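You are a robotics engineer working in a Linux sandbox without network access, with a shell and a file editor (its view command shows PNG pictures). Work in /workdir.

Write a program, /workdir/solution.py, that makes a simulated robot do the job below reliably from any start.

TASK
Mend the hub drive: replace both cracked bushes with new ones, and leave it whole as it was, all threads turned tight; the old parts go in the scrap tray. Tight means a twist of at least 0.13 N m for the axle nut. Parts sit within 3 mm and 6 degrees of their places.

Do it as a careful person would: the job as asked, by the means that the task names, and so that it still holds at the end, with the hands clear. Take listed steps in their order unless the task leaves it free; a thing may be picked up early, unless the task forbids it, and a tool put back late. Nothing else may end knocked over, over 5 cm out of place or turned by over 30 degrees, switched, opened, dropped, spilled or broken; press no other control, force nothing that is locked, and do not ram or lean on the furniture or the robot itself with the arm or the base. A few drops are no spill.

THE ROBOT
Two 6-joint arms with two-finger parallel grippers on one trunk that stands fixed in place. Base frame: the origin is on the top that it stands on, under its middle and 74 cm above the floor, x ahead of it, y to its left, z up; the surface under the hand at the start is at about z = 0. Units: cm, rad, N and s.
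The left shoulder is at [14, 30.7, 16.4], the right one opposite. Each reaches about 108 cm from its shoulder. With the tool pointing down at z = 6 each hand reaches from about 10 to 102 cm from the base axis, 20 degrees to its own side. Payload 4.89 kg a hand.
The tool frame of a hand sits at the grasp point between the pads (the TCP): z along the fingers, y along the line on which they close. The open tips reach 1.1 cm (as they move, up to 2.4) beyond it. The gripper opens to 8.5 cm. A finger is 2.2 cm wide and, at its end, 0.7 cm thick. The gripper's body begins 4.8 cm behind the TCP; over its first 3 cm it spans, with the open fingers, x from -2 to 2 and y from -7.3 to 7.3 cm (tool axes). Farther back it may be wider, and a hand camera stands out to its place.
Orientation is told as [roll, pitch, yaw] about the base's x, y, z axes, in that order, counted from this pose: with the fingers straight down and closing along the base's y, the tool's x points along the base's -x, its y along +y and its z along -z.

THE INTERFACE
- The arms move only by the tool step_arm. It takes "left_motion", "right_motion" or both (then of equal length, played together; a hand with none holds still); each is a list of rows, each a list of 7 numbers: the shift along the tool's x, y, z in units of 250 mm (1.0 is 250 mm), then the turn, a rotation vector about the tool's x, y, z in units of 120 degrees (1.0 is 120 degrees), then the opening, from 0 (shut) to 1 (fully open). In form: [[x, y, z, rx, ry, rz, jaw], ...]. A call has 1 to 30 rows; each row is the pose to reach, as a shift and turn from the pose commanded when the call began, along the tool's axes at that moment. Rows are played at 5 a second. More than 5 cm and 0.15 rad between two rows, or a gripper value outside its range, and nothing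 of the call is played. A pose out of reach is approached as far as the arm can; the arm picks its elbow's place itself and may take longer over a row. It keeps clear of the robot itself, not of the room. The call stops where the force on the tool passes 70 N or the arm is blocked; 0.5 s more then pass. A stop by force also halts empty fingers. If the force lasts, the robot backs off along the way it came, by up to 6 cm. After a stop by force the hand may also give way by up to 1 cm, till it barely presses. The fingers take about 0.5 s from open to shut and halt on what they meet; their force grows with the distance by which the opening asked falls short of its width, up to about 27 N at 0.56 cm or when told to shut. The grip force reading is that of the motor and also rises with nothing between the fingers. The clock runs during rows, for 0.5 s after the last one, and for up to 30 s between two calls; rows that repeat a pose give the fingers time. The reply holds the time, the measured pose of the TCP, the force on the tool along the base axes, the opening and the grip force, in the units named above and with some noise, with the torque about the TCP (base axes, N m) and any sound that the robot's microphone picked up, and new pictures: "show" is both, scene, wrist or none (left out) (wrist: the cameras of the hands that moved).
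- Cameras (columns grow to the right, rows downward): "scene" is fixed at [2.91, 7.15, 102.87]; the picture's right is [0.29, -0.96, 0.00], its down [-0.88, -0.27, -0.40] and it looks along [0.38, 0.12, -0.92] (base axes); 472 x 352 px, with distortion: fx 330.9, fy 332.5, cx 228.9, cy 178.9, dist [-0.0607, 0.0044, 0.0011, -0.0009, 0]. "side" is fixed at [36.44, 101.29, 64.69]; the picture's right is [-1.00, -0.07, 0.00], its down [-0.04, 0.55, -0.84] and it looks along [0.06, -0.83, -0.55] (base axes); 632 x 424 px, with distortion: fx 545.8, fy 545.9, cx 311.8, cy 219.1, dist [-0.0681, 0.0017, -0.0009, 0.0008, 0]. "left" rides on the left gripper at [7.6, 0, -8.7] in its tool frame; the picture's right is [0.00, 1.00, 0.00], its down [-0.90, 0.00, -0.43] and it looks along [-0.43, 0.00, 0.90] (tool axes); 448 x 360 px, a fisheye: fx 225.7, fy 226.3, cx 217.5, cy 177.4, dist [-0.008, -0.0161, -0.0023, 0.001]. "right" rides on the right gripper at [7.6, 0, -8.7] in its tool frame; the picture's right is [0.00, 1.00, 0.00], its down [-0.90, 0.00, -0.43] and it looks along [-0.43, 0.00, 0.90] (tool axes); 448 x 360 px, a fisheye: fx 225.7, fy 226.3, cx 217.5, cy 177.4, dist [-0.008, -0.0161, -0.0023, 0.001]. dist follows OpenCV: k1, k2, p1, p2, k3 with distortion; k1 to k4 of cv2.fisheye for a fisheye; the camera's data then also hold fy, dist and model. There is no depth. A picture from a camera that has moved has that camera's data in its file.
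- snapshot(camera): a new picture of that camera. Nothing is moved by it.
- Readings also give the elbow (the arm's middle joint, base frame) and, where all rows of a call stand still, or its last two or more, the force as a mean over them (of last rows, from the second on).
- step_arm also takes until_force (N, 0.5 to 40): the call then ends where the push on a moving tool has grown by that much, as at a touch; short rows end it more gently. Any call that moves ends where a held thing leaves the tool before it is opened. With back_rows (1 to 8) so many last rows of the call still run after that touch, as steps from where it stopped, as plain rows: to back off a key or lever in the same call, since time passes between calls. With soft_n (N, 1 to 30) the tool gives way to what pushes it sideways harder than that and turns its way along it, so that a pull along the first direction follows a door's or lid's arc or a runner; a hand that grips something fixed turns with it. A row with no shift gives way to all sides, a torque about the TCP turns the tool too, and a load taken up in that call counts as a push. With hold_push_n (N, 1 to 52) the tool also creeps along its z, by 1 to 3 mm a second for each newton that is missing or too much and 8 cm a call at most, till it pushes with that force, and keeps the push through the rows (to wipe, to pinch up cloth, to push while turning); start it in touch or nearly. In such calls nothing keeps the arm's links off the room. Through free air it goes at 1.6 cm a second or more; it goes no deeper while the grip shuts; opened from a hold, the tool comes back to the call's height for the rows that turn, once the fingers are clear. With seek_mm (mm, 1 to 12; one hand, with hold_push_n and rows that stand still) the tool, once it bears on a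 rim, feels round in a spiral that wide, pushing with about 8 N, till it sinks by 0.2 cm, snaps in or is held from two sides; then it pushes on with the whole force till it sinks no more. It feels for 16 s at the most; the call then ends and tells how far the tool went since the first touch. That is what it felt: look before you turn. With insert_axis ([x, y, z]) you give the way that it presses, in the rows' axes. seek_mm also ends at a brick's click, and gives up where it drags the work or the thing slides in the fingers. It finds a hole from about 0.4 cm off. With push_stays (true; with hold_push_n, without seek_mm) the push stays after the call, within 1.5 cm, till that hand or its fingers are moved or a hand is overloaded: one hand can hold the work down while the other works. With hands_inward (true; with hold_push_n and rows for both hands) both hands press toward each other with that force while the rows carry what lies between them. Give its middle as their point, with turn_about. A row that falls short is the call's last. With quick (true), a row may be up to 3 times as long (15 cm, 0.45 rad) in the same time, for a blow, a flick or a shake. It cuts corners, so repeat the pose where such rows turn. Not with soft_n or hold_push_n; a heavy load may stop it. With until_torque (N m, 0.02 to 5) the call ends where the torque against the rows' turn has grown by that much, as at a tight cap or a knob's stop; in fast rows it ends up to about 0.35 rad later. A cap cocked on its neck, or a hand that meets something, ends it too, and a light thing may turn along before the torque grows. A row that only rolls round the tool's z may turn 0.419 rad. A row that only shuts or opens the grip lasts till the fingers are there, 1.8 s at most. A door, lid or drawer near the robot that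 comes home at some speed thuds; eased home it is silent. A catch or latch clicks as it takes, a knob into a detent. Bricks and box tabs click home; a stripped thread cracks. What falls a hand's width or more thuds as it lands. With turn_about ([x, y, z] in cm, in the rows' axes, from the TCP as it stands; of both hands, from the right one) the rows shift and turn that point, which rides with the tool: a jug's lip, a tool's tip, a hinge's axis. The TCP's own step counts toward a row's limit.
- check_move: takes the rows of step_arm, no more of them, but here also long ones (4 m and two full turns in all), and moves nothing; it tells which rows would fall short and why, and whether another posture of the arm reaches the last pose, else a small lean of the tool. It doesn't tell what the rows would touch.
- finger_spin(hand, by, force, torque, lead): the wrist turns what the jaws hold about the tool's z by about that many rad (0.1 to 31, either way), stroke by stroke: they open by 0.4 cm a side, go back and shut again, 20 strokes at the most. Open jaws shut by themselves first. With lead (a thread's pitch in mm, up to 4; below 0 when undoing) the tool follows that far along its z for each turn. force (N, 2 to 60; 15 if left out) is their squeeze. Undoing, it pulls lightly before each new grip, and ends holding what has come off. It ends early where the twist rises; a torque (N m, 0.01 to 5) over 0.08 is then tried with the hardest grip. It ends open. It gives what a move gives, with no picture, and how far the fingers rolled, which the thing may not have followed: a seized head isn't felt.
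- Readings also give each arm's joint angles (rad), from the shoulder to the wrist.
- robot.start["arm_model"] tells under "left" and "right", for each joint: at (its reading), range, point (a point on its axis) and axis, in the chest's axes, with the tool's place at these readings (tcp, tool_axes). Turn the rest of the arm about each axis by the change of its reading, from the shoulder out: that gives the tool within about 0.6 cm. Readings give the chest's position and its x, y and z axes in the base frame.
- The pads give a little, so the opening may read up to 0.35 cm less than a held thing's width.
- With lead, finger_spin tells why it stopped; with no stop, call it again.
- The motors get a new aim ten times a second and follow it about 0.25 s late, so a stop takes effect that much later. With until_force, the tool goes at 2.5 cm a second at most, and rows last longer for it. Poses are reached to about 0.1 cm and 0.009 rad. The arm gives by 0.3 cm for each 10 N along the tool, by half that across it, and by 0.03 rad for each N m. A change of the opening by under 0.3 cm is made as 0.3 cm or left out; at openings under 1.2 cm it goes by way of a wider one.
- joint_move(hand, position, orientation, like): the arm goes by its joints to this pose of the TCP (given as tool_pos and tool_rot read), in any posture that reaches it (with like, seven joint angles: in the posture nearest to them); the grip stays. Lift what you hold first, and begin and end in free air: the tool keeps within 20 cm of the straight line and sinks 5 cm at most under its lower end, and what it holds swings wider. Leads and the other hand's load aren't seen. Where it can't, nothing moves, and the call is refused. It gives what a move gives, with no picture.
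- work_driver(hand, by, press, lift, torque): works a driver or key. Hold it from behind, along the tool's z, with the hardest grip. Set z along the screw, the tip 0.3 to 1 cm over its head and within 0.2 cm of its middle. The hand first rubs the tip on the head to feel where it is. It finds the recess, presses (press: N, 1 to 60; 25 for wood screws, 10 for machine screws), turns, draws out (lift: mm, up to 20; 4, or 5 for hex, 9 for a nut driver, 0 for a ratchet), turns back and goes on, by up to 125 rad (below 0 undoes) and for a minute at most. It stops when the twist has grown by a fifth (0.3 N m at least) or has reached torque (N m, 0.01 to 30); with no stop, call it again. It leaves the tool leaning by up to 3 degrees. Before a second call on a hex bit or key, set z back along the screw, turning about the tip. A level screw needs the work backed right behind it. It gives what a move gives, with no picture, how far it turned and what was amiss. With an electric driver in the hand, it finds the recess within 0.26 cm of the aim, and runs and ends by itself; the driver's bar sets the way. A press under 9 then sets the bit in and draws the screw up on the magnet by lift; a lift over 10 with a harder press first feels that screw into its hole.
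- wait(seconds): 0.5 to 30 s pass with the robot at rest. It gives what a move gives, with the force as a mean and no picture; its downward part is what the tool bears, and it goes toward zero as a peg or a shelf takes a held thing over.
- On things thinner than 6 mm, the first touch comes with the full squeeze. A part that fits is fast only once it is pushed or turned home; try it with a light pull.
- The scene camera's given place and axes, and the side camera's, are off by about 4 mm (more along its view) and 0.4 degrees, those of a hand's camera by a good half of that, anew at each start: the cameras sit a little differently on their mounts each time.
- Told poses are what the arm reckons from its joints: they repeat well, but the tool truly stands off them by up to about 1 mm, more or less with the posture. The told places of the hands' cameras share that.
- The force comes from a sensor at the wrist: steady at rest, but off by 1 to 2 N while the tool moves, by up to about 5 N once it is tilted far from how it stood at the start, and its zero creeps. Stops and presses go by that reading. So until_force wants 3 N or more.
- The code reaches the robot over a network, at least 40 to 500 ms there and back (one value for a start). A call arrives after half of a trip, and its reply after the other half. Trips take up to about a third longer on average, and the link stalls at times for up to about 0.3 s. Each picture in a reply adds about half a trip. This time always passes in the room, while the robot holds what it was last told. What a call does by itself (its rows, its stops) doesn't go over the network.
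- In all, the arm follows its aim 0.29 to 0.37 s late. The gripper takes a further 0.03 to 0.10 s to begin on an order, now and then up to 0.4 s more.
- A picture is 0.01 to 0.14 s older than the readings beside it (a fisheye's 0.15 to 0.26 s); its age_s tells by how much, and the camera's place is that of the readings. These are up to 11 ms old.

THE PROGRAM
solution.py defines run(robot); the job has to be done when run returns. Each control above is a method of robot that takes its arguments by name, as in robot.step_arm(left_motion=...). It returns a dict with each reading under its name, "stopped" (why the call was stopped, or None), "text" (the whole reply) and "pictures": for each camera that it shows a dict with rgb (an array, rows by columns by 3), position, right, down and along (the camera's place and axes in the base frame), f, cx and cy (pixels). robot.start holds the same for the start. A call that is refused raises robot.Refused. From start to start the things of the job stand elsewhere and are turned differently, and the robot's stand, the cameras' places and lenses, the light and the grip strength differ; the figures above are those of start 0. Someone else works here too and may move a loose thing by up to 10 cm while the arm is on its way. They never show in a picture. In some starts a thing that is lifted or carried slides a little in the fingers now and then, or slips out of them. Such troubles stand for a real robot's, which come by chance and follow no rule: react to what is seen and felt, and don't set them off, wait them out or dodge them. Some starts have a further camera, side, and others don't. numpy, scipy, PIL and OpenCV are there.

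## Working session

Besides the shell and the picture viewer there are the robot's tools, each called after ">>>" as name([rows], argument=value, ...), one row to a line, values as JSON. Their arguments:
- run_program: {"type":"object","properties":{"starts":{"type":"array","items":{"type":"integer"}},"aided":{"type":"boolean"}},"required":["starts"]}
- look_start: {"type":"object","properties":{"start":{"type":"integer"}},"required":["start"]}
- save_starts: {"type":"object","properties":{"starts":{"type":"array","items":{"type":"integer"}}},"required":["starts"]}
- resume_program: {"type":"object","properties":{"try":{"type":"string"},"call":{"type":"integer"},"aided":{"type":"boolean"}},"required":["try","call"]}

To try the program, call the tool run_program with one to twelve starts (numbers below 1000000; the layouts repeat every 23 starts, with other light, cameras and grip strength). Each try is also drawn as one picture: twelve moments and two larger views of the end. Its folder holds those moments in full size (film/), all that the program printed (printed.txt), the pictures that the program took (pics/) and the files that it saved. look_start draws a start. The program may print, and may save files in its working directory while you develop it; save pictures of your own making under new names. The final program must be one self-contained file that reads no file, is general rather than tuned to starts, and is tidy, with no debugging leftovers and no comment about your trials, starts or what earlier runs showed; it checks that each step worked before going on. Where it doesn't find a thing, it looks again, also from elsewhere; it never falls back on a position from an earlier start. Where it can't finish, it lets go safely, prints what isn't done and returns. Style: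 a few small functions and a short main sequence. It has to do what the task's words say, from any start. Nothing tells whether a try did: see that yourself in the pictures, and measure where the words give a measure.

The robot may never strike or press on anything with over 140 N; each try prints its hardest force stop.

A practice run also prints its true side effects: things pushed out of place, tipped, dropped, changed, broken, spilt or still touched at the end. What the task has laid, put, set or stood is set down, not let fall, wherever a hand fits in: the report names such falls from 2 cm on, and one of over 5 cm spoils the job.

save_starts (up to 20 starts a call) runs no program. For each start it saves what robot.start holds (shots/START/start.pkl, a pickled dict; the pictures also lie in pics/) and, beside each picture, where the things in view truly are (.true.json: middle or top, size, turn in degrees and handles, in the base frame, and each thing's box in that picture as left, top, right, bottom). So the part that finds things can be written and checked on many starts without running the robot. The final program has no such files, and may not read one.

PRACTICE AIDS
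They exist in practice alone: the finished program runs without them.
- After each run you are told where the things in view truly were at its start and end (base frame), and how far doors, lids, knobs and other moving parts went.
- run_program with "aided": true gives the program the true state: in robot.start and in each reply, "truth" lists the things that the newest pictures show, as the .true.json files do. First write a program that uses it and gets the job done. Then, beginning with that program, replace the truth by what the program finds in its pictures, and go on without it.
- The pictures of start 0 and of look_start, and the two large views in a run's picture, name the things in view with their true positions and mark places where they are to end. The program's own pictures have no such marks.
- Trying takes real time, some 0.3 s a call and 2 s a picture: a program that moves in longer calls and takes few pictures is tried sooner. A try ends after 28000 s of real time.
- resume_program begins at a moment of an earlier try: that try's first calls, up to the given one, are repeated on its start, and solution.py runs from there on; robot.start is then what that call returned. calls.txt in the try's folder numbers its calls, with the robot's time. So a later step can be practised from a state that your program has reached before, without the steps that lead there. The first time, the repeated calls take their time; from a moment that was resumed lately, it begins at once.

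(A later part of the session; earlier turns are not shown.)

>>> run_program(starts=[23,29,36,43,44,45,47,60,55,63,34,40])

```text
start 23: the program ran to its end; ended at 681 s after 304 calls; force stops 0; side effects: none; picture: runs/031_start23/film.png
truly, at the start (base frame, cm): new bush middle [30.5, 18.5, 1.2], turned -96.0 degrees; new bush middle [18.3, 2.8, 1.2], turned -157.0 degrees; chain sprocket middle [31.5, 8.0, 9.5], turned -90.0 degrees; axle spacer middle [31.5, 8.0, 11.9], turned -90.0 degrees; axle nut middle [31.5, 8.0, 13.2], turned -90.0 degrees; scrap top [30.7, 29.4, 0.4], turned -103.0 degrees; leaflet middle [58.8, 9.2, 13.3], turned -86.0 degrees
truly, at the end (base frame, cm): new bush middle [34.0, 5.4, 7.9], turned 115.0 degrees; new bush middle [34.1, 10.6, 7.9], turned -113.0 degrees; chain sprocket middle [31.5, 8.0, 9.5], turned -90.0 degrees; axle spacer middle [31.4, 8.0, 11.9], turned -120.0 degrees; axle nut middle [31.5, 8.0, 13.2], turned -10.0 degrees; cracked bush middle [31.2, 31.6, 1.6], turned -169.0 degrees; cracked bush middle [30.2, 27.1, 1.6], turned -79.0 degrees; scrap top [30.7, 29.4, 0.4], turned -103.0 degrees; leaflet middle [58.8, 9.2, 13.3], turned -86.0 degrees; scrap tray middle [30.7, 29.4, 1.8], turned -103.0 degrees
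injected 0 slips 0

start 29: the program ran to its end; ended at 611 s after 302 calls; force stops 0; side effects: none; picture: runs/031_start29/film.png
truly, at the start (base frame, cm): new bush middle [22.6, -19.5, 1.2], turned -106.0 degrees; new bush middle [45.3, 3.1, 1.2], turned -101.0 degrees; new bush middle [29.0, 5.5, 7.9], turned -90.0 degrees; chain sprocket middle [31.5, 8.0, 9.5], turned -90.0 degrees; axle spacer middle [31.5, 8.0, 11.9], turned -90.0 degrees; axle nut middle [31.5, 8.0, 13.2], turned -90.0 degrees; scrap top [32.8, 22.9, 0.4], turned -102.0 degrees; leaflet middle [59.6, 12.5, 13.3], turned -93.0 degrees; scrap tray middle [32.8, 22.9, 1.8], turned -102.0 degrees
truly, at the end (base frame, cm): new bush middle [34.1, 10.6, 7.9], turned -61.0 degrees; new bush middle [34.1, 5.5, 7.9], turned 20.0 degrees; new bush middle [29.0, 5.5, 7.9], turned -90.0 degrees; chain sprocket middle [31.5, 8.0, 9.5], turned -90.0 degrees; axle spacer middle [31.5, 8.0, 11.9], turned -90.0 degrees; axle nut middle [31.5, 8.0, 13.2], turned -129.0 degrees; cracked bush middle [33.4, 25.4, 1.6], turned -124.0 degrees; cracked bush middle [32.4, 20.5, 1.6], turned -79.0 degrees; scrap top [32.8, 22.9, 0.4], turned -102.0 degrees; scrap tray middle [32.8, 22.9, 1.8], turned -102.0 degrees; leaflet middle [59.6, 12.5, 13.3], turned -93.0 degrees
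injected 0 slips 0

start 36: the program ran to its end; ended at 202 s after 92 calls; force stops 0; side effects: none; picture: runs/031_start36/film.png
truly, at the start (base frame, cm): new bush middle [38.4, -11.0, 1.2], turned -103.0 degrees; new bush middle [40.7, 6.0, 1.2], turned -102.0 degrees; chain sprocket middle [31.5, 3.0, 9.5], turned -90.0 degrees; axle spacer middle [31.5, 3.0, 11.9], turned -90.0 degrees; axle nut middle [31.5, 3.0, 13.2], turned -90.0 degrees; scrap top [26.2, 21.4, 0.4], turned -121.0 degrees; leaflet middle [55.0, -7.3, 13.3], turned -95.0 degrees
truly, at the end (base frame, cm): new bush middle [38.4, -11.0, 1.2], turned -103.0 degrees; new bush middle [40.7, 6.0, 1.2], turned -102.0 degrees; chain sprocket middle [31.5, 3.0, 9.5], turned -90.0 degrees; axle spacer middle [31.5, 3.0, 11.9], turned -90.0 degrees; axle nut middle [31.5, 3.0, 13.2], turned -90.0 degrees; scrap top [26.2, 21.4, 0.4], turned -121.0 degrees; scrap tray middle [26.2, 21.4, 1.8], turned -121.0 degrees; leaflet middle [55.0, -7.3, 13.3], turned -95.0 degrees
Stopped: the hub drive isn't to be seen. Not done: find drive, strip drive, swap bushes, build drive
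injected 0 slips 0

start 43: the program ran to its end; ended at 721 s after 331 calls; force stops 0; side effects: none; picture: runs/031_start43/film.png
truly, at the start (base frame, cm): new bush middle [35.9, -18.0, 1.2], turned 89.0 degrees; new bush middle [45.4, -1.9, 1.2], turned -175.0 degrees; chain sprocket middle [31.5, 3.0, 9.5], turned -90.0 degrees; axle spacer middle [31.5, 3.0, 11.9], turned -90.0 degrees; axle nut middle [31.5, 3.0, 13.2], turned -90.0 degrees; scrap top [18.0, 22.0, 0.4], turned -112.0 degrees; leaflet middle [62.5, 11.8, 13.3], turned -85.0 degrees
truly, at the end (base frame, cm): new bush middle [34.1, 5.6, 7.9], turned 134.0 degrees; new bush middle [34.1, 0.5, 7.9], turned -101.0 degrees; chain sprocket middle [31.5, 3.0, 9.5], turned -90.0 degrees; axle spacer middle [31.4, 3.0, 11.9], turned -46.0 degrees; axle nut middle [31.5, 3.0, 13.2], turned 109.0 degrees; cracked bush middle [18.6, 24.5, 1.6], turned -139.0 degrees; cracked bush middle [17.2, 19.8, 1.6], turned -79.0 degrees; scrap top [18.0, 22.0, 0.4], turned -112.0 degrees; scrap tray middle [18.0, 22.0, 1.8], turned -112.0 degrees; leaflet middle [62.5, 11.8, 13.3], turned -85.0 degrees
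injected 0 slips 0

start 44: the program ran to its end; ended at 636 s after 299 calls; force stops 0; side effects: none; picture: runs/031_start44/film.png
truly, at the start (base frame, cm): new bush middle [21.4, 0.3, 1.2], turned -91.0 degrees; new bush middle [32.9, -16.3, 1.2], turned -97.0 degrees; chain sprocket middle [31.5, 3.0, 9.5], turned -90.0 degrees; axle spacer middle [31.5, 3.0, 11.9], turned -90.0 degrees; axle nut middle [31.5, 3.0, 13.2], turned -90.0 degrees; scrap top [30.7, 22.5, 0.4], turned -90.0 degrees; leaflet middle [58.3, 13.6, 13.3], turned -108.0 degrees; scrap tray middle [30.7, 22.5, 1.8], turned -90.0 degrees
truly, at the end (base frame, cm): new bush middle [34.1, 0.4, 7.9], turned 30.0 degrees; new bush middle [34.1, 5.5, 7.9], turned -52.0 degrees; chain sprocket middle [31.5, 3.0, 9.5], turned -90.0 degrees; axle spacer middle [31.4, 3.0, 11.9], turned -135.0 degrees; axle nut middle [31.5, 3.0, 13.2], turned -10.0 degrees; cracked bush middle [30.7, 24.4, 1.6], turned -109.0 degrees; cracked bush middle [30.6, 20.2, 1.6], turned -49.0 degrees; scrap top [30.7, 22.5, 0.4], turned -90.0 degrees; scrap tray middle [30.7, 22.5, 1.8], turned -90.0 degrees; leaflet middle [58.3, 13.6, 13.3], turned -108.0 degrees
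injected 0 slips 0

start 45: the program ran to its end; ended at 694 s after 338 calls; force stops 0; side effects: none; picture: runs/031_start45/film.png
truly, at the start (base frame, cm): new bush middle [35.7, -19.6, 1.2], turned 116.0 degrees; new bush middle [42.6, 11.6, 1.2], turned -155.0 degrees; chain sprocket middle [31.5, 8.0, 9.5], turned -90.0 degrees; axle spacer middle [31.5, 8.0, 11.9], turned -90.0 degrees; axle nut middle [31.5, 8.0, 13.2], turned -90.0 degrees; scrap top [28.0, 23.1, 0.4], turned -98.0 degrees; leaflet middle [64.0, 20.6, 13.3], turned -90.0 degrees; blue plug middle [39.4, -36.6, 0.7], turned -90.0 degrees
truly, at the end (base frame, cm): new bush middle [34.0, 10.6, 7.9], turned 160.0 degrees; new bush middle [34.0, 5.5, 7.9], turned -49.0 degrees; chain sprocket middle [31.5, 8.1, 9.5], turned -90.0 degrees; axle spacer middle [43.3, 5.0, 0.7], turned 86.0 degrees; axle nut middle [39.2, 20.6, 0.7], turned 56.0 degrees; cracked bush middle [28.3, 25.7, 1.6], turned -124.0 degrees; cracked bush middle [27.7, 20.7, 1.6], turned -64.0 degrees; scrap top [28.0, 23.1, 0.4], turned -98.0 degrees; scrap tray middle [28.0, 23.1, 1.8], turned -98.0 degrees; leaflet middle [64.0, 20.6, 13.3], turned -90.0 degrees
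Stopped: no spacer is to be found where it can be taken up. Not done: build drive
injected 0 slips 1

start 47: the program ran to its end; ended at 622 s after 312 calls; force stops 0; side effects: none; picture: runs/031_start47/film.png
truly, at the start (base frame, cm): new bush middle [22.4, -8.3, 1.2], turned 108.0 degrees; new bush middle [36.6, 3.0, 1.2], turned -161.0 degrees; chain sprocket middle [31.5, 18.0, 9.5], turned -90.0 degrees; axle spacer middle [31.5, 18.0, 11.9], turned -90.0 degrees; axle nut middle [31.5, 18.0, 13.2], turned -90.0 degrees; scrap top [11.1, 13.9, 0.4], turned -47.0 degrees; leaflet middle [56.8, 9.2, 13.3], turned -102.0 degrees; blue plug middle [39.5, -26.6, 0.7], turned -90.0 degrees
truly, at the end (base frame, cm): new bush middle [34.0, 20.6, 7.9], turned 152.0 degrees; new bush middle [34.1, 15.5, 7.9], turned -147.0 degrees; chain sprocket middle [31.5, 18.0, 9.5], turned -90.0 degrees; axle spacer middle [31.5, 18.0, 11.9], turned -61.0 degrees; axle nut middle [31.5, 18.0, 13.2], turned -63.0 degrees; cracked bush middle [9.2, 15.4, 1.6], turned -94.0 degrees; cracked bush middle [12.9, 12.2, 1.6], turned -19.0 degrees; scrap top [11.1, 13.9, 0.4], turned -47.0 degrees; leaflet middle [56.8, 9.2, 13.3], turned -102.0 degrees; scrap tray middle [11.1, 13.9, 1.8], turned -47.0 degrees
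injected 0 slips 0

start 60: the program ran to its end; ended at 726 s after 328 calls; force stops 0; side effects: none; picture: runs/031_start60/film.png
truly, at the start (base frame, cm): new bush middle [2.4, -7.7, 1.2], turned 20.0 degrees; new bush middle [30.9, -17.3, 1.2], turned 154.0 degrees; chain sprocket middle [31.5, 8.0, 9.5], turned -90.0 degrees; axle spacer middle [31.5, 8.0, 11.9], turned -90.0 degrees; axle nut middle [31.5, 8.0, 13.2], turned -90.0 degrees; scrap top [27.8, 29.8, 0.4], turned -60.0 degrees; leaflet middle [58.1, 21.6, 13.3], turned -82.0 degrees; scrap tray middle [27.8, 29.8, 1.8], turned -60.0 degrees
truly, at the end (base frame, cm): new bush middle [34.0, 10.6, 7.9], turned -39.0 degrees; new bush middle [34.0, 5.5, 7.9], turned 169.0 degrees; chain sprocket middle [31.5, 8.0, 9.5], turned -90.0 degrees; axle spacer middle [31.4, 8.0, 11.9], turned -120.0 degrees; axle nut middle [31.5, 8.0, 13.2], turned -6.0 degrees; cracked bush middle [25.9, 31.9, 1.6], turned -94.0 degrees; cracked bush middle [29.0, 27.7, 1.6], turned -19.0 degrees; scrap top [27.8, 29.8, 0.4], turned -60.0 degrees; leaflet middle [58.1, 21.6, 13.3], turned -82.0 degrees; scrap tray middle [27.8, 29.8, 1.8], turned -60.0 degrees
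injected 0 slips 0

start 55: the program ran to its end; ended at 635 s after 306 calls; force stops 0; side effects: none; picture: runs/031_start55/film.png
truly, at the start (base frame, cm): new bush middle [20.2, -14.3, 1.2], turned 7.0 degrees; new bush middle [17.4, 4.9, 1.2], turned 108.0 degrees; new bush middle [29.0, 10.5, 7.9], turned -90.0 degrees; chain sprocket middle [31.5, 8.0, 9.5], turned -90.0 degrees; axle spacer middle [31.5, 8.0, 11.9], turned -90.0 degrees; axle nut middle [31.5, 8.0, 13.2], turned -90.0 degrees; cracked bush middle [34.0, 5.5, 7.9], turned -90.0 degrees; scrap top [17.3, 16.6, 0.4], turned 148.0 degrees; leaflet middle [55.9, 17.6, 13.3], turned -89.0 degrees; blue plug middle [39.4, -36.6, 0.7], turned -90.0 degrees
truly, at the end (base frame, cm): new bush middle [34.1, 10.6, 7.9], turned 53.0 degrees; new bush middle [34.1, 5.5, 7.9], turned -132.0 degrees; new bush middle [29.0, 10.5, 7.9], turned -90.0 degrees; chain sprocket middle [31.5, 8.0, 9.5], turned -90.0 degrees; axle spacer middle [31.5, 7.9, 11.9], turned -121.0 degrees; axle nut middle [31.5, 8.0, 13.2], turned 171.0 degrees; cracked bush middle [15.0, 18.1, 1.6], turned -64.0 degrees; cracked bush middle [19.4, 15.2, 1.6], turned -154.0 degrees; scrap top [17.3, 16.6, 0.4], turned 148.0 degrees; scrap tray middle [17.3, 16.6, 1.8], turned 148.0 degrees; leaflet middle [55.9, 17.6, 13.3], turned -89.0 degrees
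injected 0 slips 0

start 63: the program ran to its end; ended at 671 s after 365 calls; force stops 0; side effects: none; picture: runs/031_start63/film.png
truly, at the start (base frame, cm): new bush middle [20.3, -26.7, 1.2], turned -86.0 degrees; new bush middle [23.2, -15.3, 1.2], turned -29.0 degrees; chain sprocket middle [31.5, 3.0, 9.5], turned -90.0 degrees; axle spacer middle [31.5, 3.0, 11.9], turned -90.0 degrees; axle nut middle [31.5, 3.0, 13.2], turned -90.0 degrees; scrap top [16.1, -4.1, 0.4], turned 101.0 degrees; leaflet middle [58.6, 16.7, 13.3], turned -94.0 degrees; blue plug middle [39.4, -41.6, 0.7], turned -90.0 degrees
truly, at the end (base frame, cm): new bush middle [34.1, 5.6, 7.9], turned -164.0 degrees; new bush middle [34.1, 0.5, 7.9], turned 15.0 degrees; chain sprocket middle [31.5, 3.0, 9.5], turned -90.0 degrees; axle spacer middle [31.4, 3.0, 11.9], turned -121.0 degrees; axle nut middle [31.5, 3.0, 13.2], turned -20.0 degrees; cracked bush middle [15.3, -1.6, 1.6], turned -139.0 degrees; cracked bush middle [16.5, -6.6, 1.6], turned -49.0 degrees; scrap top [16.1, -4.1, 0.4], turned 101.0 degrees; scrap tray middle [16.1, -4.1, 1.8], turned 101.0 degrees; leaflet middle [58.6, 16.7, 13.3], turned -94.0 degrees
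injected 0 slips 0

start 34: the program ran to its end; ended at 663 s after 314 calls; force stops 0; side effects: none; picture: runs/031_start34/film.png
truly, at the start (base frame, cm): new bush middle [35.7, -10.2, 1.2], turned -137.0 degrees; new bush middle [37.6, 17.5, 1.2], turned 135.0 degrees; chain sprocket middle [31.5, 3.0, 9.5], turned -90.0 degrees; axle spacer middle [31.5, 3.0, 11.9], turned -90.0 degrees; axle nut middle [31.5, 3.0, 13.2], turned -90.0 degrees; scrap top [21.5, 21.3, 0.4], turned -120.0 degrees; leaflet middle [62.4, -4.4, 13.3], turned -87.0 degrees
truly, at the end (base frame, cm): new bush middle [34.0, 0.5, 7.9], turned -137.0 degrees; new bush middle [34.1, 5.5, 7.9], turned 180.0 degrees; chain sprocket middle [31.5, 3.0, 9.5], turned -90.0 degrees; axle spacer middle [31.4, 3.0, 11.9], turned -76.0 degrees; axle nut middle [31.5, 3.0, 13.2], turned 106.0 degrees; cracked bush middle [22.7, 23.5, 1.6], turned -154.0 degrees; cracked bush middle [20.4, 19.2, 1.6], turned -65.0 degrees; scrap top [21.5, 21.3, 0.4], turned -120.0 degrees; scrap tray middle [21.5, 21.3, 1.8], turned -120.0 degrees; leaflet middle [62.4, -4.4, 13.3], turned -87.0 degrees
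injected 0 slips 0

start 40: the program ran to its end; ended at 1138 s after 631 calls; force stops 0; side effects: none; picture: runs/031_start40/film.png
truly, at the start (base frame, cm): new bush middle [20.3, -26.7, 1.2], turned -86.0 degrees; new bush middle [23.2, -15.3, 1.2], turned -29.0 degrees; chain sprocket middle [31.5, 3.0, 9.5], turned -90.0 degrees; axle spacer middle [31.5, 3.0, 11.9], turned -90.0 degrees; axle nut middle [31.5, 3.0, 13.2], turned -90.0 degrees; scrap top [16.1, -4.1, 0.4], turned 101.0 degrees; leaflet middle [58.6, 16.7, 13.3], turned -94.0 degrees
truly, at the end (base frame, cm): new bush middle [34.0, 5.5, 7.9], turned -20.0 degrees; new bush middle [34.0, 0.5, 7.9], turned 16.0 degrees; chain sprocket middle [31.5, 3.0, 9.5], turned -90.0 degrees; axle spacer middle [31.5, 2.9, 11.9], turned -76.0 degrees; axle nut middle [31.5, 3.0, 13.2], turned 167.0 degrees; cracked bush middle [15.5, -2.0, 1.6], turned -109.0 degrees; cracked bush middle [16.5, -6.3, 1.6], turned -49.0 degrees; scrap top [16.1, -4.1, 0.4], turned 101.0 degrees; scrap tray middle [16.1, -4.1, 1.8], turned 101.0 degrees; leaflet middle [58.6, 16.7, 13.3], turned -94.0 degrees
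injected 0 slips 3
```

```bash
cd /workdir; ls; ls runs | tail -30; cat runs/031_start36/log.txt | head -100
```

```text
dev
m1.png
m2.png
pics
runs
shots
solution.py
src
start0
027_start5
027_start7
028_start12
028_start3
028_start5
028_start9
029_start11
029_start15
029_start17
029_start19
029_start4
029_start8
030_start10
030_start14
030_start16
030_start18
030_start19
030_start8
031_start23
031_start29
031_start34
031_start36
031_start40
031_start43
031_start44
031_start45
031_start47
031_start55
031_start60
031_start63
   0     0 > make_room
   1     1  . r [46.7, -8.78, 38.05] [0.0, -0.002, 0.0] F [0.1, -0.5, -0.6] Tz -0.04 gap 8.53  
   2     3  . r [37.93, -17.96, 37.96] [0.0, -0.002, 0.0] F [0.0, -0.5, -0.3] Tz -0.02 gap 8.53  
   3     5  . l [56.11, 37.61, 47.93] [0.0, 0.0, 0.0] F [-0.2, 0.2, -0.8] Tz -0.01 gap 8.53  
   4     7  . l [42.02, 42.01, 58.11] [0.0, -0.002, 0.002] F [-0.1, -0.4, -0.1] Tz -0.02 gap 8.53  
   5     9  . l [35.99, 27.0, 59.96] [0.0, 0.0, 0.002] F [-0.2, 0.4, -0.2] Tz -0.01 gap 8.53  
   6    12  . l [27.95, 10.1, 66.02] [0.0, 0.0, 0.002] F [0.1, 0.2, -0.1] Tz 0.02 gap 8.53  
   6    12 > find_drive
   6    12  > survey [0. 0. 0.]
   7    13   . r [38.0, -18.01, 29.02] [0.002, 0.101, 0.0] F [-0.1, -0.2, 0.2] Tz -0.02 gap 8.53  
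   8    13   . PIC 8
   9    16   . r [38.01, 10.0, 28.95] [-0.002, 0.1, 0.0] F [0.1, -0.5, -0.2] Tz -0.03 gap 8.53  
  10    16   . PIC 10
  11    19   . r [25.99, 13.95, 29.02] [-0.002, 0.354, 0.0] F [0.6, 0.1, -0.1] Tz -0.03 gap 8.53  
  12    19   . PIC 12
  13    22   . r [25.93, -9.97, 28.91] [0.0, 0.347, -0.003] F [0.3, 0.6, 0.3] Tz 0.0 gap 8.53  
  14    22   . PIC 14
  14    22   < tray_in [[25.79 21.48  0.  ],[0.51 0.86 0.  ]]
  14    22   < tray_in [[26.13 21.38  0.  ],[0.52 0.85 0.  ]]
  14    22  > calibrate Pl([31.14  2.57  9.5 ],0.00,False)
  15    28   . r [34.69, 2.62, 27.02] [0.002, 0.0, 0.002] F [-0.3, -0.4, 0.2] Tz -0.03 gap 8.53  
  16    28   . PIC 16
  17    34   . r [28.47, 2.56, 18.41] [0.002, 0.0, 2.77] F [0.0, -0.4, 0.1] Tz -0.01 gap 8.53  
  18    35   . r [27.64, 2.53, 17.26] [-0.002, -0.003, 3.135] F [-0.1, -0.2, -0.1] Tz -0.01 gap 8.53  
  19    35   . PIC 19
  19    35  < calibrate False
  19    35  > calibrate Pl([31.19  3.44  9.5 ],0.00,False)
  20    38   . r [27.6, 2.54, 27.01] [-0.002, -0.003, 3.135] F [-0.5, 0.1, -0.4] Tz -0.03 gap 8.53  
  21    43   . r [33.89, 3.42, 27.01] [0.0, 0.0, 0.381] F [-0.3, -0.4, 0.1] Tz -0.04 gap 8.53  
  22    45   . r [34.7, 3.42, 26.97] [0.0, 0.0, -0.002] F [-0.4, -0.3, -0.4] Tz -0.01 gap 8.53  
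  23    45   . PIC 23
  24    51   . r [28.47, 3.46, 18.46] [-0.004, 0.0, 2.764] F [0.3, -0.3, 0.2] Tz -0.01 gap 8.53  
  25    52   . r [27.74, 3.44, 17.32] [0.005, 0.003, 3.138] F [0.2, 0.1, -0.1] Tz -0.01 gap 8.53  
  26    52   . PIC 26
  26    52  < calibrate False
  26    52  > survey [-5. -5.  0.]
  27    55   . r [27.7, 3.38, 28.88] [0.005, 0.003, 3.136] F [-0.2, -0.1, -0.4] Tz -0.03 gap 8.53  
  28    60   . r [32.48, -19.84, 29.0] [0.005, 0.093, 0.382] F [0.0, 0.2, 0.0] Tz 0.0 gap 8.53  
  29    62   . r [33.01, -23.05, 29.0] [0.0, 0.093, -0.002] F [-0.2, 0.0, -0.2] Tz -0.01 gap 8.53  
  30    62   . PIC 30
  31    65   . r [32.94, 5.08, 28.96] [-0.002, 0.103, 0.0] F [-0.2, -0.2, -0.1] Tz 0.0 gap 8.53  
  32    65   . PIC 32
  33    68   . r [21.05, 8.97, 28.96] [-0.002, 0.346, 0.002] F [0.8, 0.2, -0.3] Tz -0.02 gap 8.53  
  34    68   . PIC 34
  35    70   . r [20.95, -15.02, 28.96] [0.004, 0.356, -0.002] F [0.6, 0.7, -0.2] Tz 0.01 gap 8.53  
  36    70   . PIC 36
  36    70   < tray_in [[25.79 21.49  0.  ],[0.52 0.85 0.  ]]
  36    70   < tray_in [[26.2  21.33  0.  ],[0.51 0.86 0.  ]]
  36    70  > calibrate Pl([31.29  2.74  9.5 ],0.00,False)
  37    76   . r [34.72, 2.81, 27.03] [-0.005, -0.002, 0.002] F [-0.3, -0.3, -0.1] Tz -0.01 gap 8.53  
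  38    76   . PIC 38
  39    82   . r [28.66, 2.77, 18.37] [0.0, 0.0, 2.765] F [0.2, -0.4, 0.4] Tz -0.01 gap 8.53  
  40    84   . r [27.81, 2.77, 17.28] [0.0, 0.0, 3.14] F [-0.3, -0.5, 0.2] Tz 0.0 gap 8.53  
  41    84   . PIC 41
  41    84  < calibrate False
  41    84  > calibrate Pl([31.73  2.63  9.5 ],0.02,False)
  42    86   . r [27.79, 2.69, 27.05] [0.0, 0.0, 3.138] F [0.1, -0.4, -0.3] Tz -0.02 gap 8.53  
  43    92   . r [34.32, 2.7, 26.99] [0.002, -0.002, 0.381] F [0.1, 0.0, -0.1] Tz -0.04 gap 8.53  
  44    93   . r [35.26, 2.62, 26.98] [0.002, 0.0, 0.0] F [0.0, -0.3, 0.2] Tz -0.02 gap 8.53  
  45    93   . PIC 45
  46    99   . r [29.02, 2.59, 18.41] [0.002, 0.002, 2.767] F [0.1, -0.2, 0.0] Tz -0.02 gap 8.53  
  47   101   . r [28.28, 2.6, 17.3] [-0.005, -0.002, 3.14] F [0.1, 0.0, 0.1] Tz -0.01 gap 8.53  
  48   101   . PIC 48
  48   101  < calibrate False
  48   101  > calibrate Pl([31.27  3.55  9.5 ],0.00,False)
  49   103   . r [28.22, 2.63, 26.95] [-0.005, -0.002, 3.138] F [-0.1, 0.0, 0.0] Tz -0.02 gap 8.53  
  50   109   . r [34.03, 3.51, 27.02] [0.0, 0.004, 0.373] F [-0.1, -0.1, 0.1] Tz -0.01 gap 8.53  
  51   110   . r [34.73, 3.5, 27.02] [-0.002, -0.003, -0.002] F [-0.1, -0.4, 0.1] Tz 0.0 gap 8.53  
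  52   110   . PIC 52
  53   116   . r [28.62, 3.54, 18.41] [0.002, 0.002, 2.775] F [0.3, -0.2, 0.2] Tz 0.0 gap 8.53  
  54   118   . r [27.76, 3.6, 17.22] [-0.004, 0.0, 3.136] F [0.3, -0.3, 0.5] Tz -0.02 gap 8.53  
  55   118   . PIC 55
  55   118  < calibrate False
  55   118  > survey [ 4. 14.  0.]
  56   121   . r [27.74, 3.55, 29.03] [-0.004, 0.0, 3.134] F [0.4, 0.1, 0.2] Tz -0.02 gap 8.53  
  57   126   . r [40.3, -3.06, 29.02] [-0.003, 0.086, 0.381] F [0.3, 0.2, 0.1] Tz -0.02 gap 8.53  
  58   128   . r [42.04, -3.94, 29.01] [-0.001, 0.101, 0.002] F [0.0, -0.2, 0.1] Tz -0.03 gap 8.53  
  59   128   . PIC 59
  60   131   . r [42.12, 23.95, 28.92] [0.002, 0.101, -0.007] F [0.3, -0.1, 0.0] Tz -0.01 gap 8.53  
  61   131   . PIC 61
  62   133   . r [30.02, 27.98, 29.12] [-0.002, 0.347, 0.0] F [0.9, 0.0, 0.0] Tz -0.02 gap 8.53  
  63   133   . PIC 63
  64   136   . r [29.96, 4.01, 28.99] [0.002, 0.349, 0.0] F [0.6, 0.4, -0.1] Tz 0.0 gap 8.53  
  65   136   . PIC 65
  65   136   < tray_in [[25.57 21.31  0.  ],[0.53 0.85 0.  ]]
  65   136   < tray_in [[26.04 21.07  0.  ],[0.51 0.86 0.  ]]
  65   136   < tray_in [[26.   21.45  0.  ],[0.51 0.86 0.  ]]
  65   136  > calibrate Pl([31.52  2.73  9.5 ],0.00,False)
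  66   141   . r [35.06, 2.75, 27.01] [-0.002, 0.007, 0.0] F [0.1, 0.2, 0.3] Tz 0.01 gap 8.53  
  67   141   . PIC 67
  68   146   . r [28.94, 2.68, 18.3] [0.0, 0.005, 2.768] F [0.5, 0.0, 0.1] Tz 0.0 gap 8.53  
  69   148   . r [27.99, 2.73, 17.28] [-0.007, -0.002, 3.139] F [0.3, -0.2, -0.1] Tz 0.01 gap 8.53  
  70   148   . PIC 70
  70   148  < calibrate False
  70   148  > calibrate Pl([31.04  2.99  9.5 ],0.00,False)
  71   151   . r [27.98, 2.79, 27.02] [-0.007, -0.002, 3.139] F [0.3, -0.3, -0.3] Tz 0.0 gap 8.53  
  72   156   . r [33.8, 3.01, 26.97] [-0.002, 0.002, 0.38] F [-0.2, -0.1, -0.1] Tz -0.02 gap 8.53  
  73   158   . r [34.5, 2.99, 26.99] [-0.002, 0.002, 0.0] F [0.1, -0.4, 0.1] Tz -0.02 gap 8.53  
  74   158   . PIC 74
  75   163   . r [28.47, 2.96, 18.43] [0.002, 0.005, 2.765] F [0.1, -0.4, 0.3] Tz 0.0 gap 8.53  
```

```bash
cd /workdir; cat src/a_vision.py
```

```text
"""Mend the hub drive: strip it, swap its two cracked bushes for new ones and build it up again.

The right hand does the work and measures everything with its own camera, which it first
calibrates on the sprocket. Lengths are in cm, angles in rad, forces in N.
"""
import math
from collections import namedtuple
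from functools import cached_property

import cv2
import numpy as np
from scipy import ndimage
from scipy.optimize import least_squares
from scipy.spatial.transform import Rotation

# A ring-shaped part. "hold" is the height of the TCP over its underside, "jaw" the opening to come with.
Part = namedtuple("Part", "name colour radius bore height sides reach width hold jaw")
NUT = Part("axle nut", "grey", 1.1, 0.6, 1.3, 6, 1.1, 1.9, 2.6, 0.42)
SPACER = Part("spacer", "brass", 1.2, 0.66, 1.3, 24, 1.2, 2.4, 2.65, 0.48)
SPROCKET = Part("sprocket", "grey", 2.1, 0.66, 3.6, 4, 7.1, 4.2, 4.75, 0.7)
OLD_BUSH = Part("cracked bush", "grey", 1.25, 0.6, 2.4, 24, 1.25, 2.5, 3.75, 0.44)
NEW_BUSH = Part("new bush", "black", 1.25, 0.6, 2.4, 24, 1.25, 2.5, 3.2, 0.5)

# The drive: heights of the seats over the bench, and the circle of the pins and bushes.
BUSH_SEAT, HUB_TOP, BUSH_TOP = 6.7, 8.0, 9.1
SPROCKET_SEAT, SPACER_SEAT, NUT_SEAT, AXLE_TOP = 7.7, 11.3, 12.55, 13.85
PIN_CIRCLE, DISC_RISE, BOLT_RISE, THREAD_PITCH = 3.6, 2.15, 2.35, 0.125
TRAY_SIZE, TRAY_FLOOR, TRAY_RIM = (10, 13), 0.4, 3.5

# Where a part is: its middle, its turn about the vertical, and whether it lies on its side.
Place = namedtuple("Place", "middle yaw lying")

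CELL = 0.25
GRID = np.stack(np.meshgrid(np.arange(-6, 62, CELL), np.arange(-41, 46, CELL), indexing="ij"), -1)
UP = np.array([0.0, 0.0, 1.0])


class Trouble(Exception):
    """A step cannot be done."""


class Lost(Trouble):
    """A part can't be found, or can't be got at."""


class Slipped(Exception):
    """The part is no longer in the fingers."""


def heading(angle):
    return np.array([math.cos(angle), math.sin(angle), 0.0])


def at(point, z):
    return np.array([point[0], point[1], z])


def apart(a, b):
    return math.hypot(a[0] - b[0], a[1] - b[1])


def distances(point):
    return np.linalg.norm(GRID - point[:2], axis=-1)


def nearest_turn(angle, wanted, period):
    return angle + period * round((wanted - angle) / period)


def ring(middle, radius, sides=24, phase=0.0):
    return np.array([middle + radius * heading(phase + 2 * math.pi * k / sides) for k in range(sides)])


def pin_circle(axis, yaw, z):
    return ring(at(axis, z), PIN_CIRCLE, 4, yaw + math.pi / 4)


# ---------------------------------------------------------------- seeing

SURE, LIKELY = 0.7, 0.5


class View:
    """A picture of a hand camera, whose told place is corrected by `mount` (shift, turn)."""

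    def __init__(self, picture, mount):
        self.picture = picture
        axes = np.column_stack([picture["right"], picture["down"], picture["along"]])
        self.origin = picture["position"] + axes @ mount[:3]
        self.axes = axes @ Rotation.from_rotvec(mount[3:]).as_matrix()
        self.focal = np.array([picture["f"], picture["fy"]])
        self.centre = np.array([picture["cx"], picture["cy"]])
        self.lens = [*picture["dist"][::-1], 1.0]

    def project(self, points):
        local = (points - self.origin) @ self.axes
        radius = np.hypot(local[..., 0], local[..., 1]) + 1e-9
        angle = np.minimum(np.arctan2(radius, local[..., 2]), 1.4)
        scale = angle * np.polyval(self.lens, angle ** 2) / radius
        return local[..., :2] * scale[..., None] * self.focal + self.centre

    def hull(self, points):
        return cv2.convexHull(self.project(points).astype(np.float32))[:, 0]

    def lift(self, pixel, z):
        """The point at height z that a pixel shows."""
        offset = (pixel - self.centre) / self.focal
        angle = radius = np.linalg.norm(offset) + 1e-9
        for _ in range(6):
            angle = radius / np.polyval(self.lens, angle ** 2)
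        ray = self.axes @ [*(offset * math.sin(angle) / radius), math.cos(angle)]
        return self.origin + ray * (z - self.origin[2]) / min(ray[2], -1e-3)

    def sample(self, image, points):
        pixels = self.project(points).astype(np.float32)
        values = cv2.remap(image.astype(np.float32), pixels.reshape(-1, pixels.shape[-2], 2), None, cv2.INTER_LINEAR)
        return values.reshape(pixels.shape[:-1])

    def plan(self, image, z):
        """The image laid out on the bench's grid at height z."""
        return self.sample(image, np.dstack([GRID, np.full(GRID.shape[:2], z)]))

    @cached_property
    def tones(self):
        """Lightness, greenness and warmth, on a logarithmic scale."""
        smooth = cv2.GaussianBlur(self.picture["rgb"].astype(np.float32), (0, 0), 1.0)
        red, green, blue = np.log(smooth + 6).transpose(2, 0, 1)
        return (red + green + blue) / 3, green - (red + blue) / 2, red - blue

    @cached_property
    def masks(self):
        light, green, warmth = (cv2.GaussianBlur(tone, (0, 0), 0.7) for tone in self.tones)
        greenish = (green > 0.05) & (green < 0.35) & (light > 3.3)
        usual = [np.median(tone[greenish]) for tone in (light, green, warmth)]
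        light, green, warmth = light - usual[0], green / usual[1], warmth - usual[2]
        bench = (green > 0.55) & (abs(warmth) < 0.3) & (light > -1.1)
        weight = cv2.GaussianBlur(bench.astype(np.float32), (0, 0), 15)
        shade = light - cv2.GaussianBlur(light * bench, (0, 0), 15) / (weight + 1e-6)
        bench &= shade > -0.65
        red, brass = (warmth > 0.4) & (green < -1), (warmth > 0.4) & (green > 0)
        return {"bench": bench, "red": red, "brass": brass, "shade": shade,
                "black": ~bench & (shade < -0.35) & (abs(warmth) < 0.4), "grey": ~bench & (abs(warmth) < 0.35)}

    @cached_property
    def slopes(self):
        """Gradients of lightness and of yellowness."""
        light, green, warmth = self.tones
        return [np.dstack([cv2.Sobel(tone, -1, 1, 0), cv2.Sobel(tone, -1, 0, 1)]) / 8 for tone in (light, green + warmth / 2)]


def edge_points(polygon):
    """Evenly spaced points on a closed polygon, with their outward normals."""
    closed = np.vstack([polygon, polygon[:1]])
    run = np.concatenate([[0], np.cumsum(np.linalg.norm(np.diff(closed, axis=0), axis=1))])
    steps = np.linspace(0, run[-1], max(12, int(run[-1] / 2.5)) + 1)
    nodes = np.column_stack([np.interp(steps, run, closed[:, k]) for k in (0, 1)])
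    points, along = (nodes[1:] + nodes[:-1]) / 2, np.diff(nodes, axis=0)
    normals = along[:, ::-1] * (1, -1) / np.linalg.norm(along, axis=1)[:, None]
    return points, normals * np.sign(np.sum(normals * (points - points.mean(0))))


def match(view, outlines, reach, channel=0):
    """Shift outlines onto the picture's edges; gives the shift in pixels and a score up to 1.

    Each outline is a polygon and a sign: 1 if lighter inside, -1 if darker, 0 if either.
    """
    edges = [edge_points(polygon) for polygon, _ in outlines]
    points, normals = (np.vstack(column) for column in zip(*edges))
    signs = np.concatenate([np.full(len(edge[0]), sign) for edge, (_, sign) in zip(edges, outlines)])
    best = np.zeros(2)
    for steps in (np.arange(-round(reach), round(reach) + 1), np.linspace(-0.8, 0.8, 11)):
        shifts = best + np.stack(np.meshgrid(steps, steps), -1).reshape(-1, 2)
        slopes = cv2.remap(view.slopes[channel], (shifts[:, None] + points).astype(np.float32), None, cv2.INTER_CUBIC)
        rise = (slopes * normals).sum(2)
        scores = np.tanh(np.where(signs == 0, abs(rise), -rise * signs) / 0.1).mean(1)
        best = shifts[scores.argmax()]
    return best, scores.max()


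def sprocket_marks(view, axis, yaw, foot):
    """The bolt heads and the top of the boss: for each its middle and its outlines."""
    marks = [(bolt, [(view.project(ring(bolt, 0.5)), 1)]) for bolt in pin_circle(axis, yaw, foot + BOLT_RISE)]
    boss = at(axis, foot + SPROCKET.height)
    return marks + [(boss, [(view.project(ring(boss, SPROCKET.radius)), 1)])]


def outlines_of(view, part, place):
    """The edges that a part shows at a place. Of a nut on its side only the top flat stands out."""
    if part is SPROCKET:
        return [line for _, lines in sprocket_marks(view, place.middle, place.yaw, place.middle[2] - 1.8) for line in lines]
    turn = Rotation.from_euler("yz", [math.pi / 2 * place.lying, place.yaw]).as_matrix()
    near = UP * part.height / 2 * np.sign((view.origin - place.middle) @ turn[:, 2])
    face, back, bore = (place.middle + ring(end, radius, sides, math.pi / 6 * place.lying) @ turn.T for end, radius, sides in
                        ((near, part.radius, part.sides), (-near, part.radius, part.sides), (near, part.bore, 24)))
    body = np.vstack([face, back])
    if part is NUT and place.lying:
        return [(view.hull(body[body[:, 2] > place.middle[2] + 0.5]), 1)]
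    if part.colour == "brass":
        return [(view.hull(body), 1)]
    if part.colour == "black":
        return [(view.hull(body), -1), (view.project(bore), -1)]
    return [(view.hull(body), 0), (view.project(bore), -1)] + [(view.project(face), 1)] * (not place.lying)


def fit(view, part, places, reach):
    """The best of some trial places, each shifted by up to `reach` to suit the picture, and its score."""
    best = None, -1.0
    for place in places:
        pixels = reach * view.focal[0] / np.linalg.norm(place.middle - view.origin)
        shift, score = match(view, outlines_of(view, part, place), pixels, int(part.colour == "brass"))
        if score > best[1]:
            best = place._replace(middle=view.lift(view.project(place.middle) + shift, place.middle[2])), score
    return best


def measure(view, part, near, floor=0.0, reach=0.7):
    """Where and how a part rests on a level floor near a point, and the score of that."""
    standing = at(near, floor + part.height / 2)
    turns = np.arange(0, 2 * math.pi / part.sides, 0.1) if part.sides < 24 else [0.0]
    place, score = fit(view, part, [Place(standing, yaw, False) for yaw in turns], reach)
    if part is not SPROCKET:
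        trials = [Place(at(near, floor + part.width / 2), yaw, True) for yaw in np.arange(0, math.pi, 0.2)]
        lying, lying_score = fit(view, part, trials, reach)
        if lying_score > score:
            place = lying
    turns = np.linspace(-0.1, 0.1, 11) if place.lying or part.sides < 24 else [0.0]
    return fit(view, part, [place._replace(yaw=place.yaw + turn) for turn in turns], 0.1)


def sightings(view, part, floor=0.0):
    """Rough places of patches of a part's colour and size: the five that stand freest on the bench."""
    masks, z = view.masks, floor + part.height / 2
    radii = np.hypot(*np.mgrid[-36:37, -36:37]) * CELL

    def share(mask, inner, outer):
        kernel = (inner <= radii) & (radii < outer)
        return cv2.filter2D(view.plan(mask, z), -1, kernel / kernel.sum())

    inside = share(masks[part.colour], 0, part.reach)
    around = share(masks["bench"] | masks["red"], part.reach + 0.3, part.reach + 1.2)
    peaks = inside + around == ndimage.maximum_filter(inside + around, round(2 * part.reach / CELL))
    peaks &= (inside > 0.5) & (around > 0.5)
    if part is not SPROCKET:
        peaks &= (share(masks["shade"] < -0.5, 0, part.reach) > 0.5) == (part is NEW_BUSH)
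    return [at(point, z) for point in GRID[peaks][np.argsort((around + inside / 4)[peaks])[-5:]]]


def tray_in(view):
    """The middle of the red tray and the direction of its length, if the picture shows it whole."""
    labels, count = ndimage.label(view.plan(view.masks["red"], TRAY_RIM - 0.3) > 0.5)
    if count:
        cells = GRID[labels == 1 + np.bincount(labels.ravel())[1:].argmax()]
        middle, sides, turn = cv2.minAreaRect(cells.astype(np.float32))
        if abs(np.sort(sides) - TRAY_SIZE).max() < 1.8:
            return at(middle, 0.0), heading(math.radians(turn + 90 * (sides[1] > sides[0])))
    return None
```

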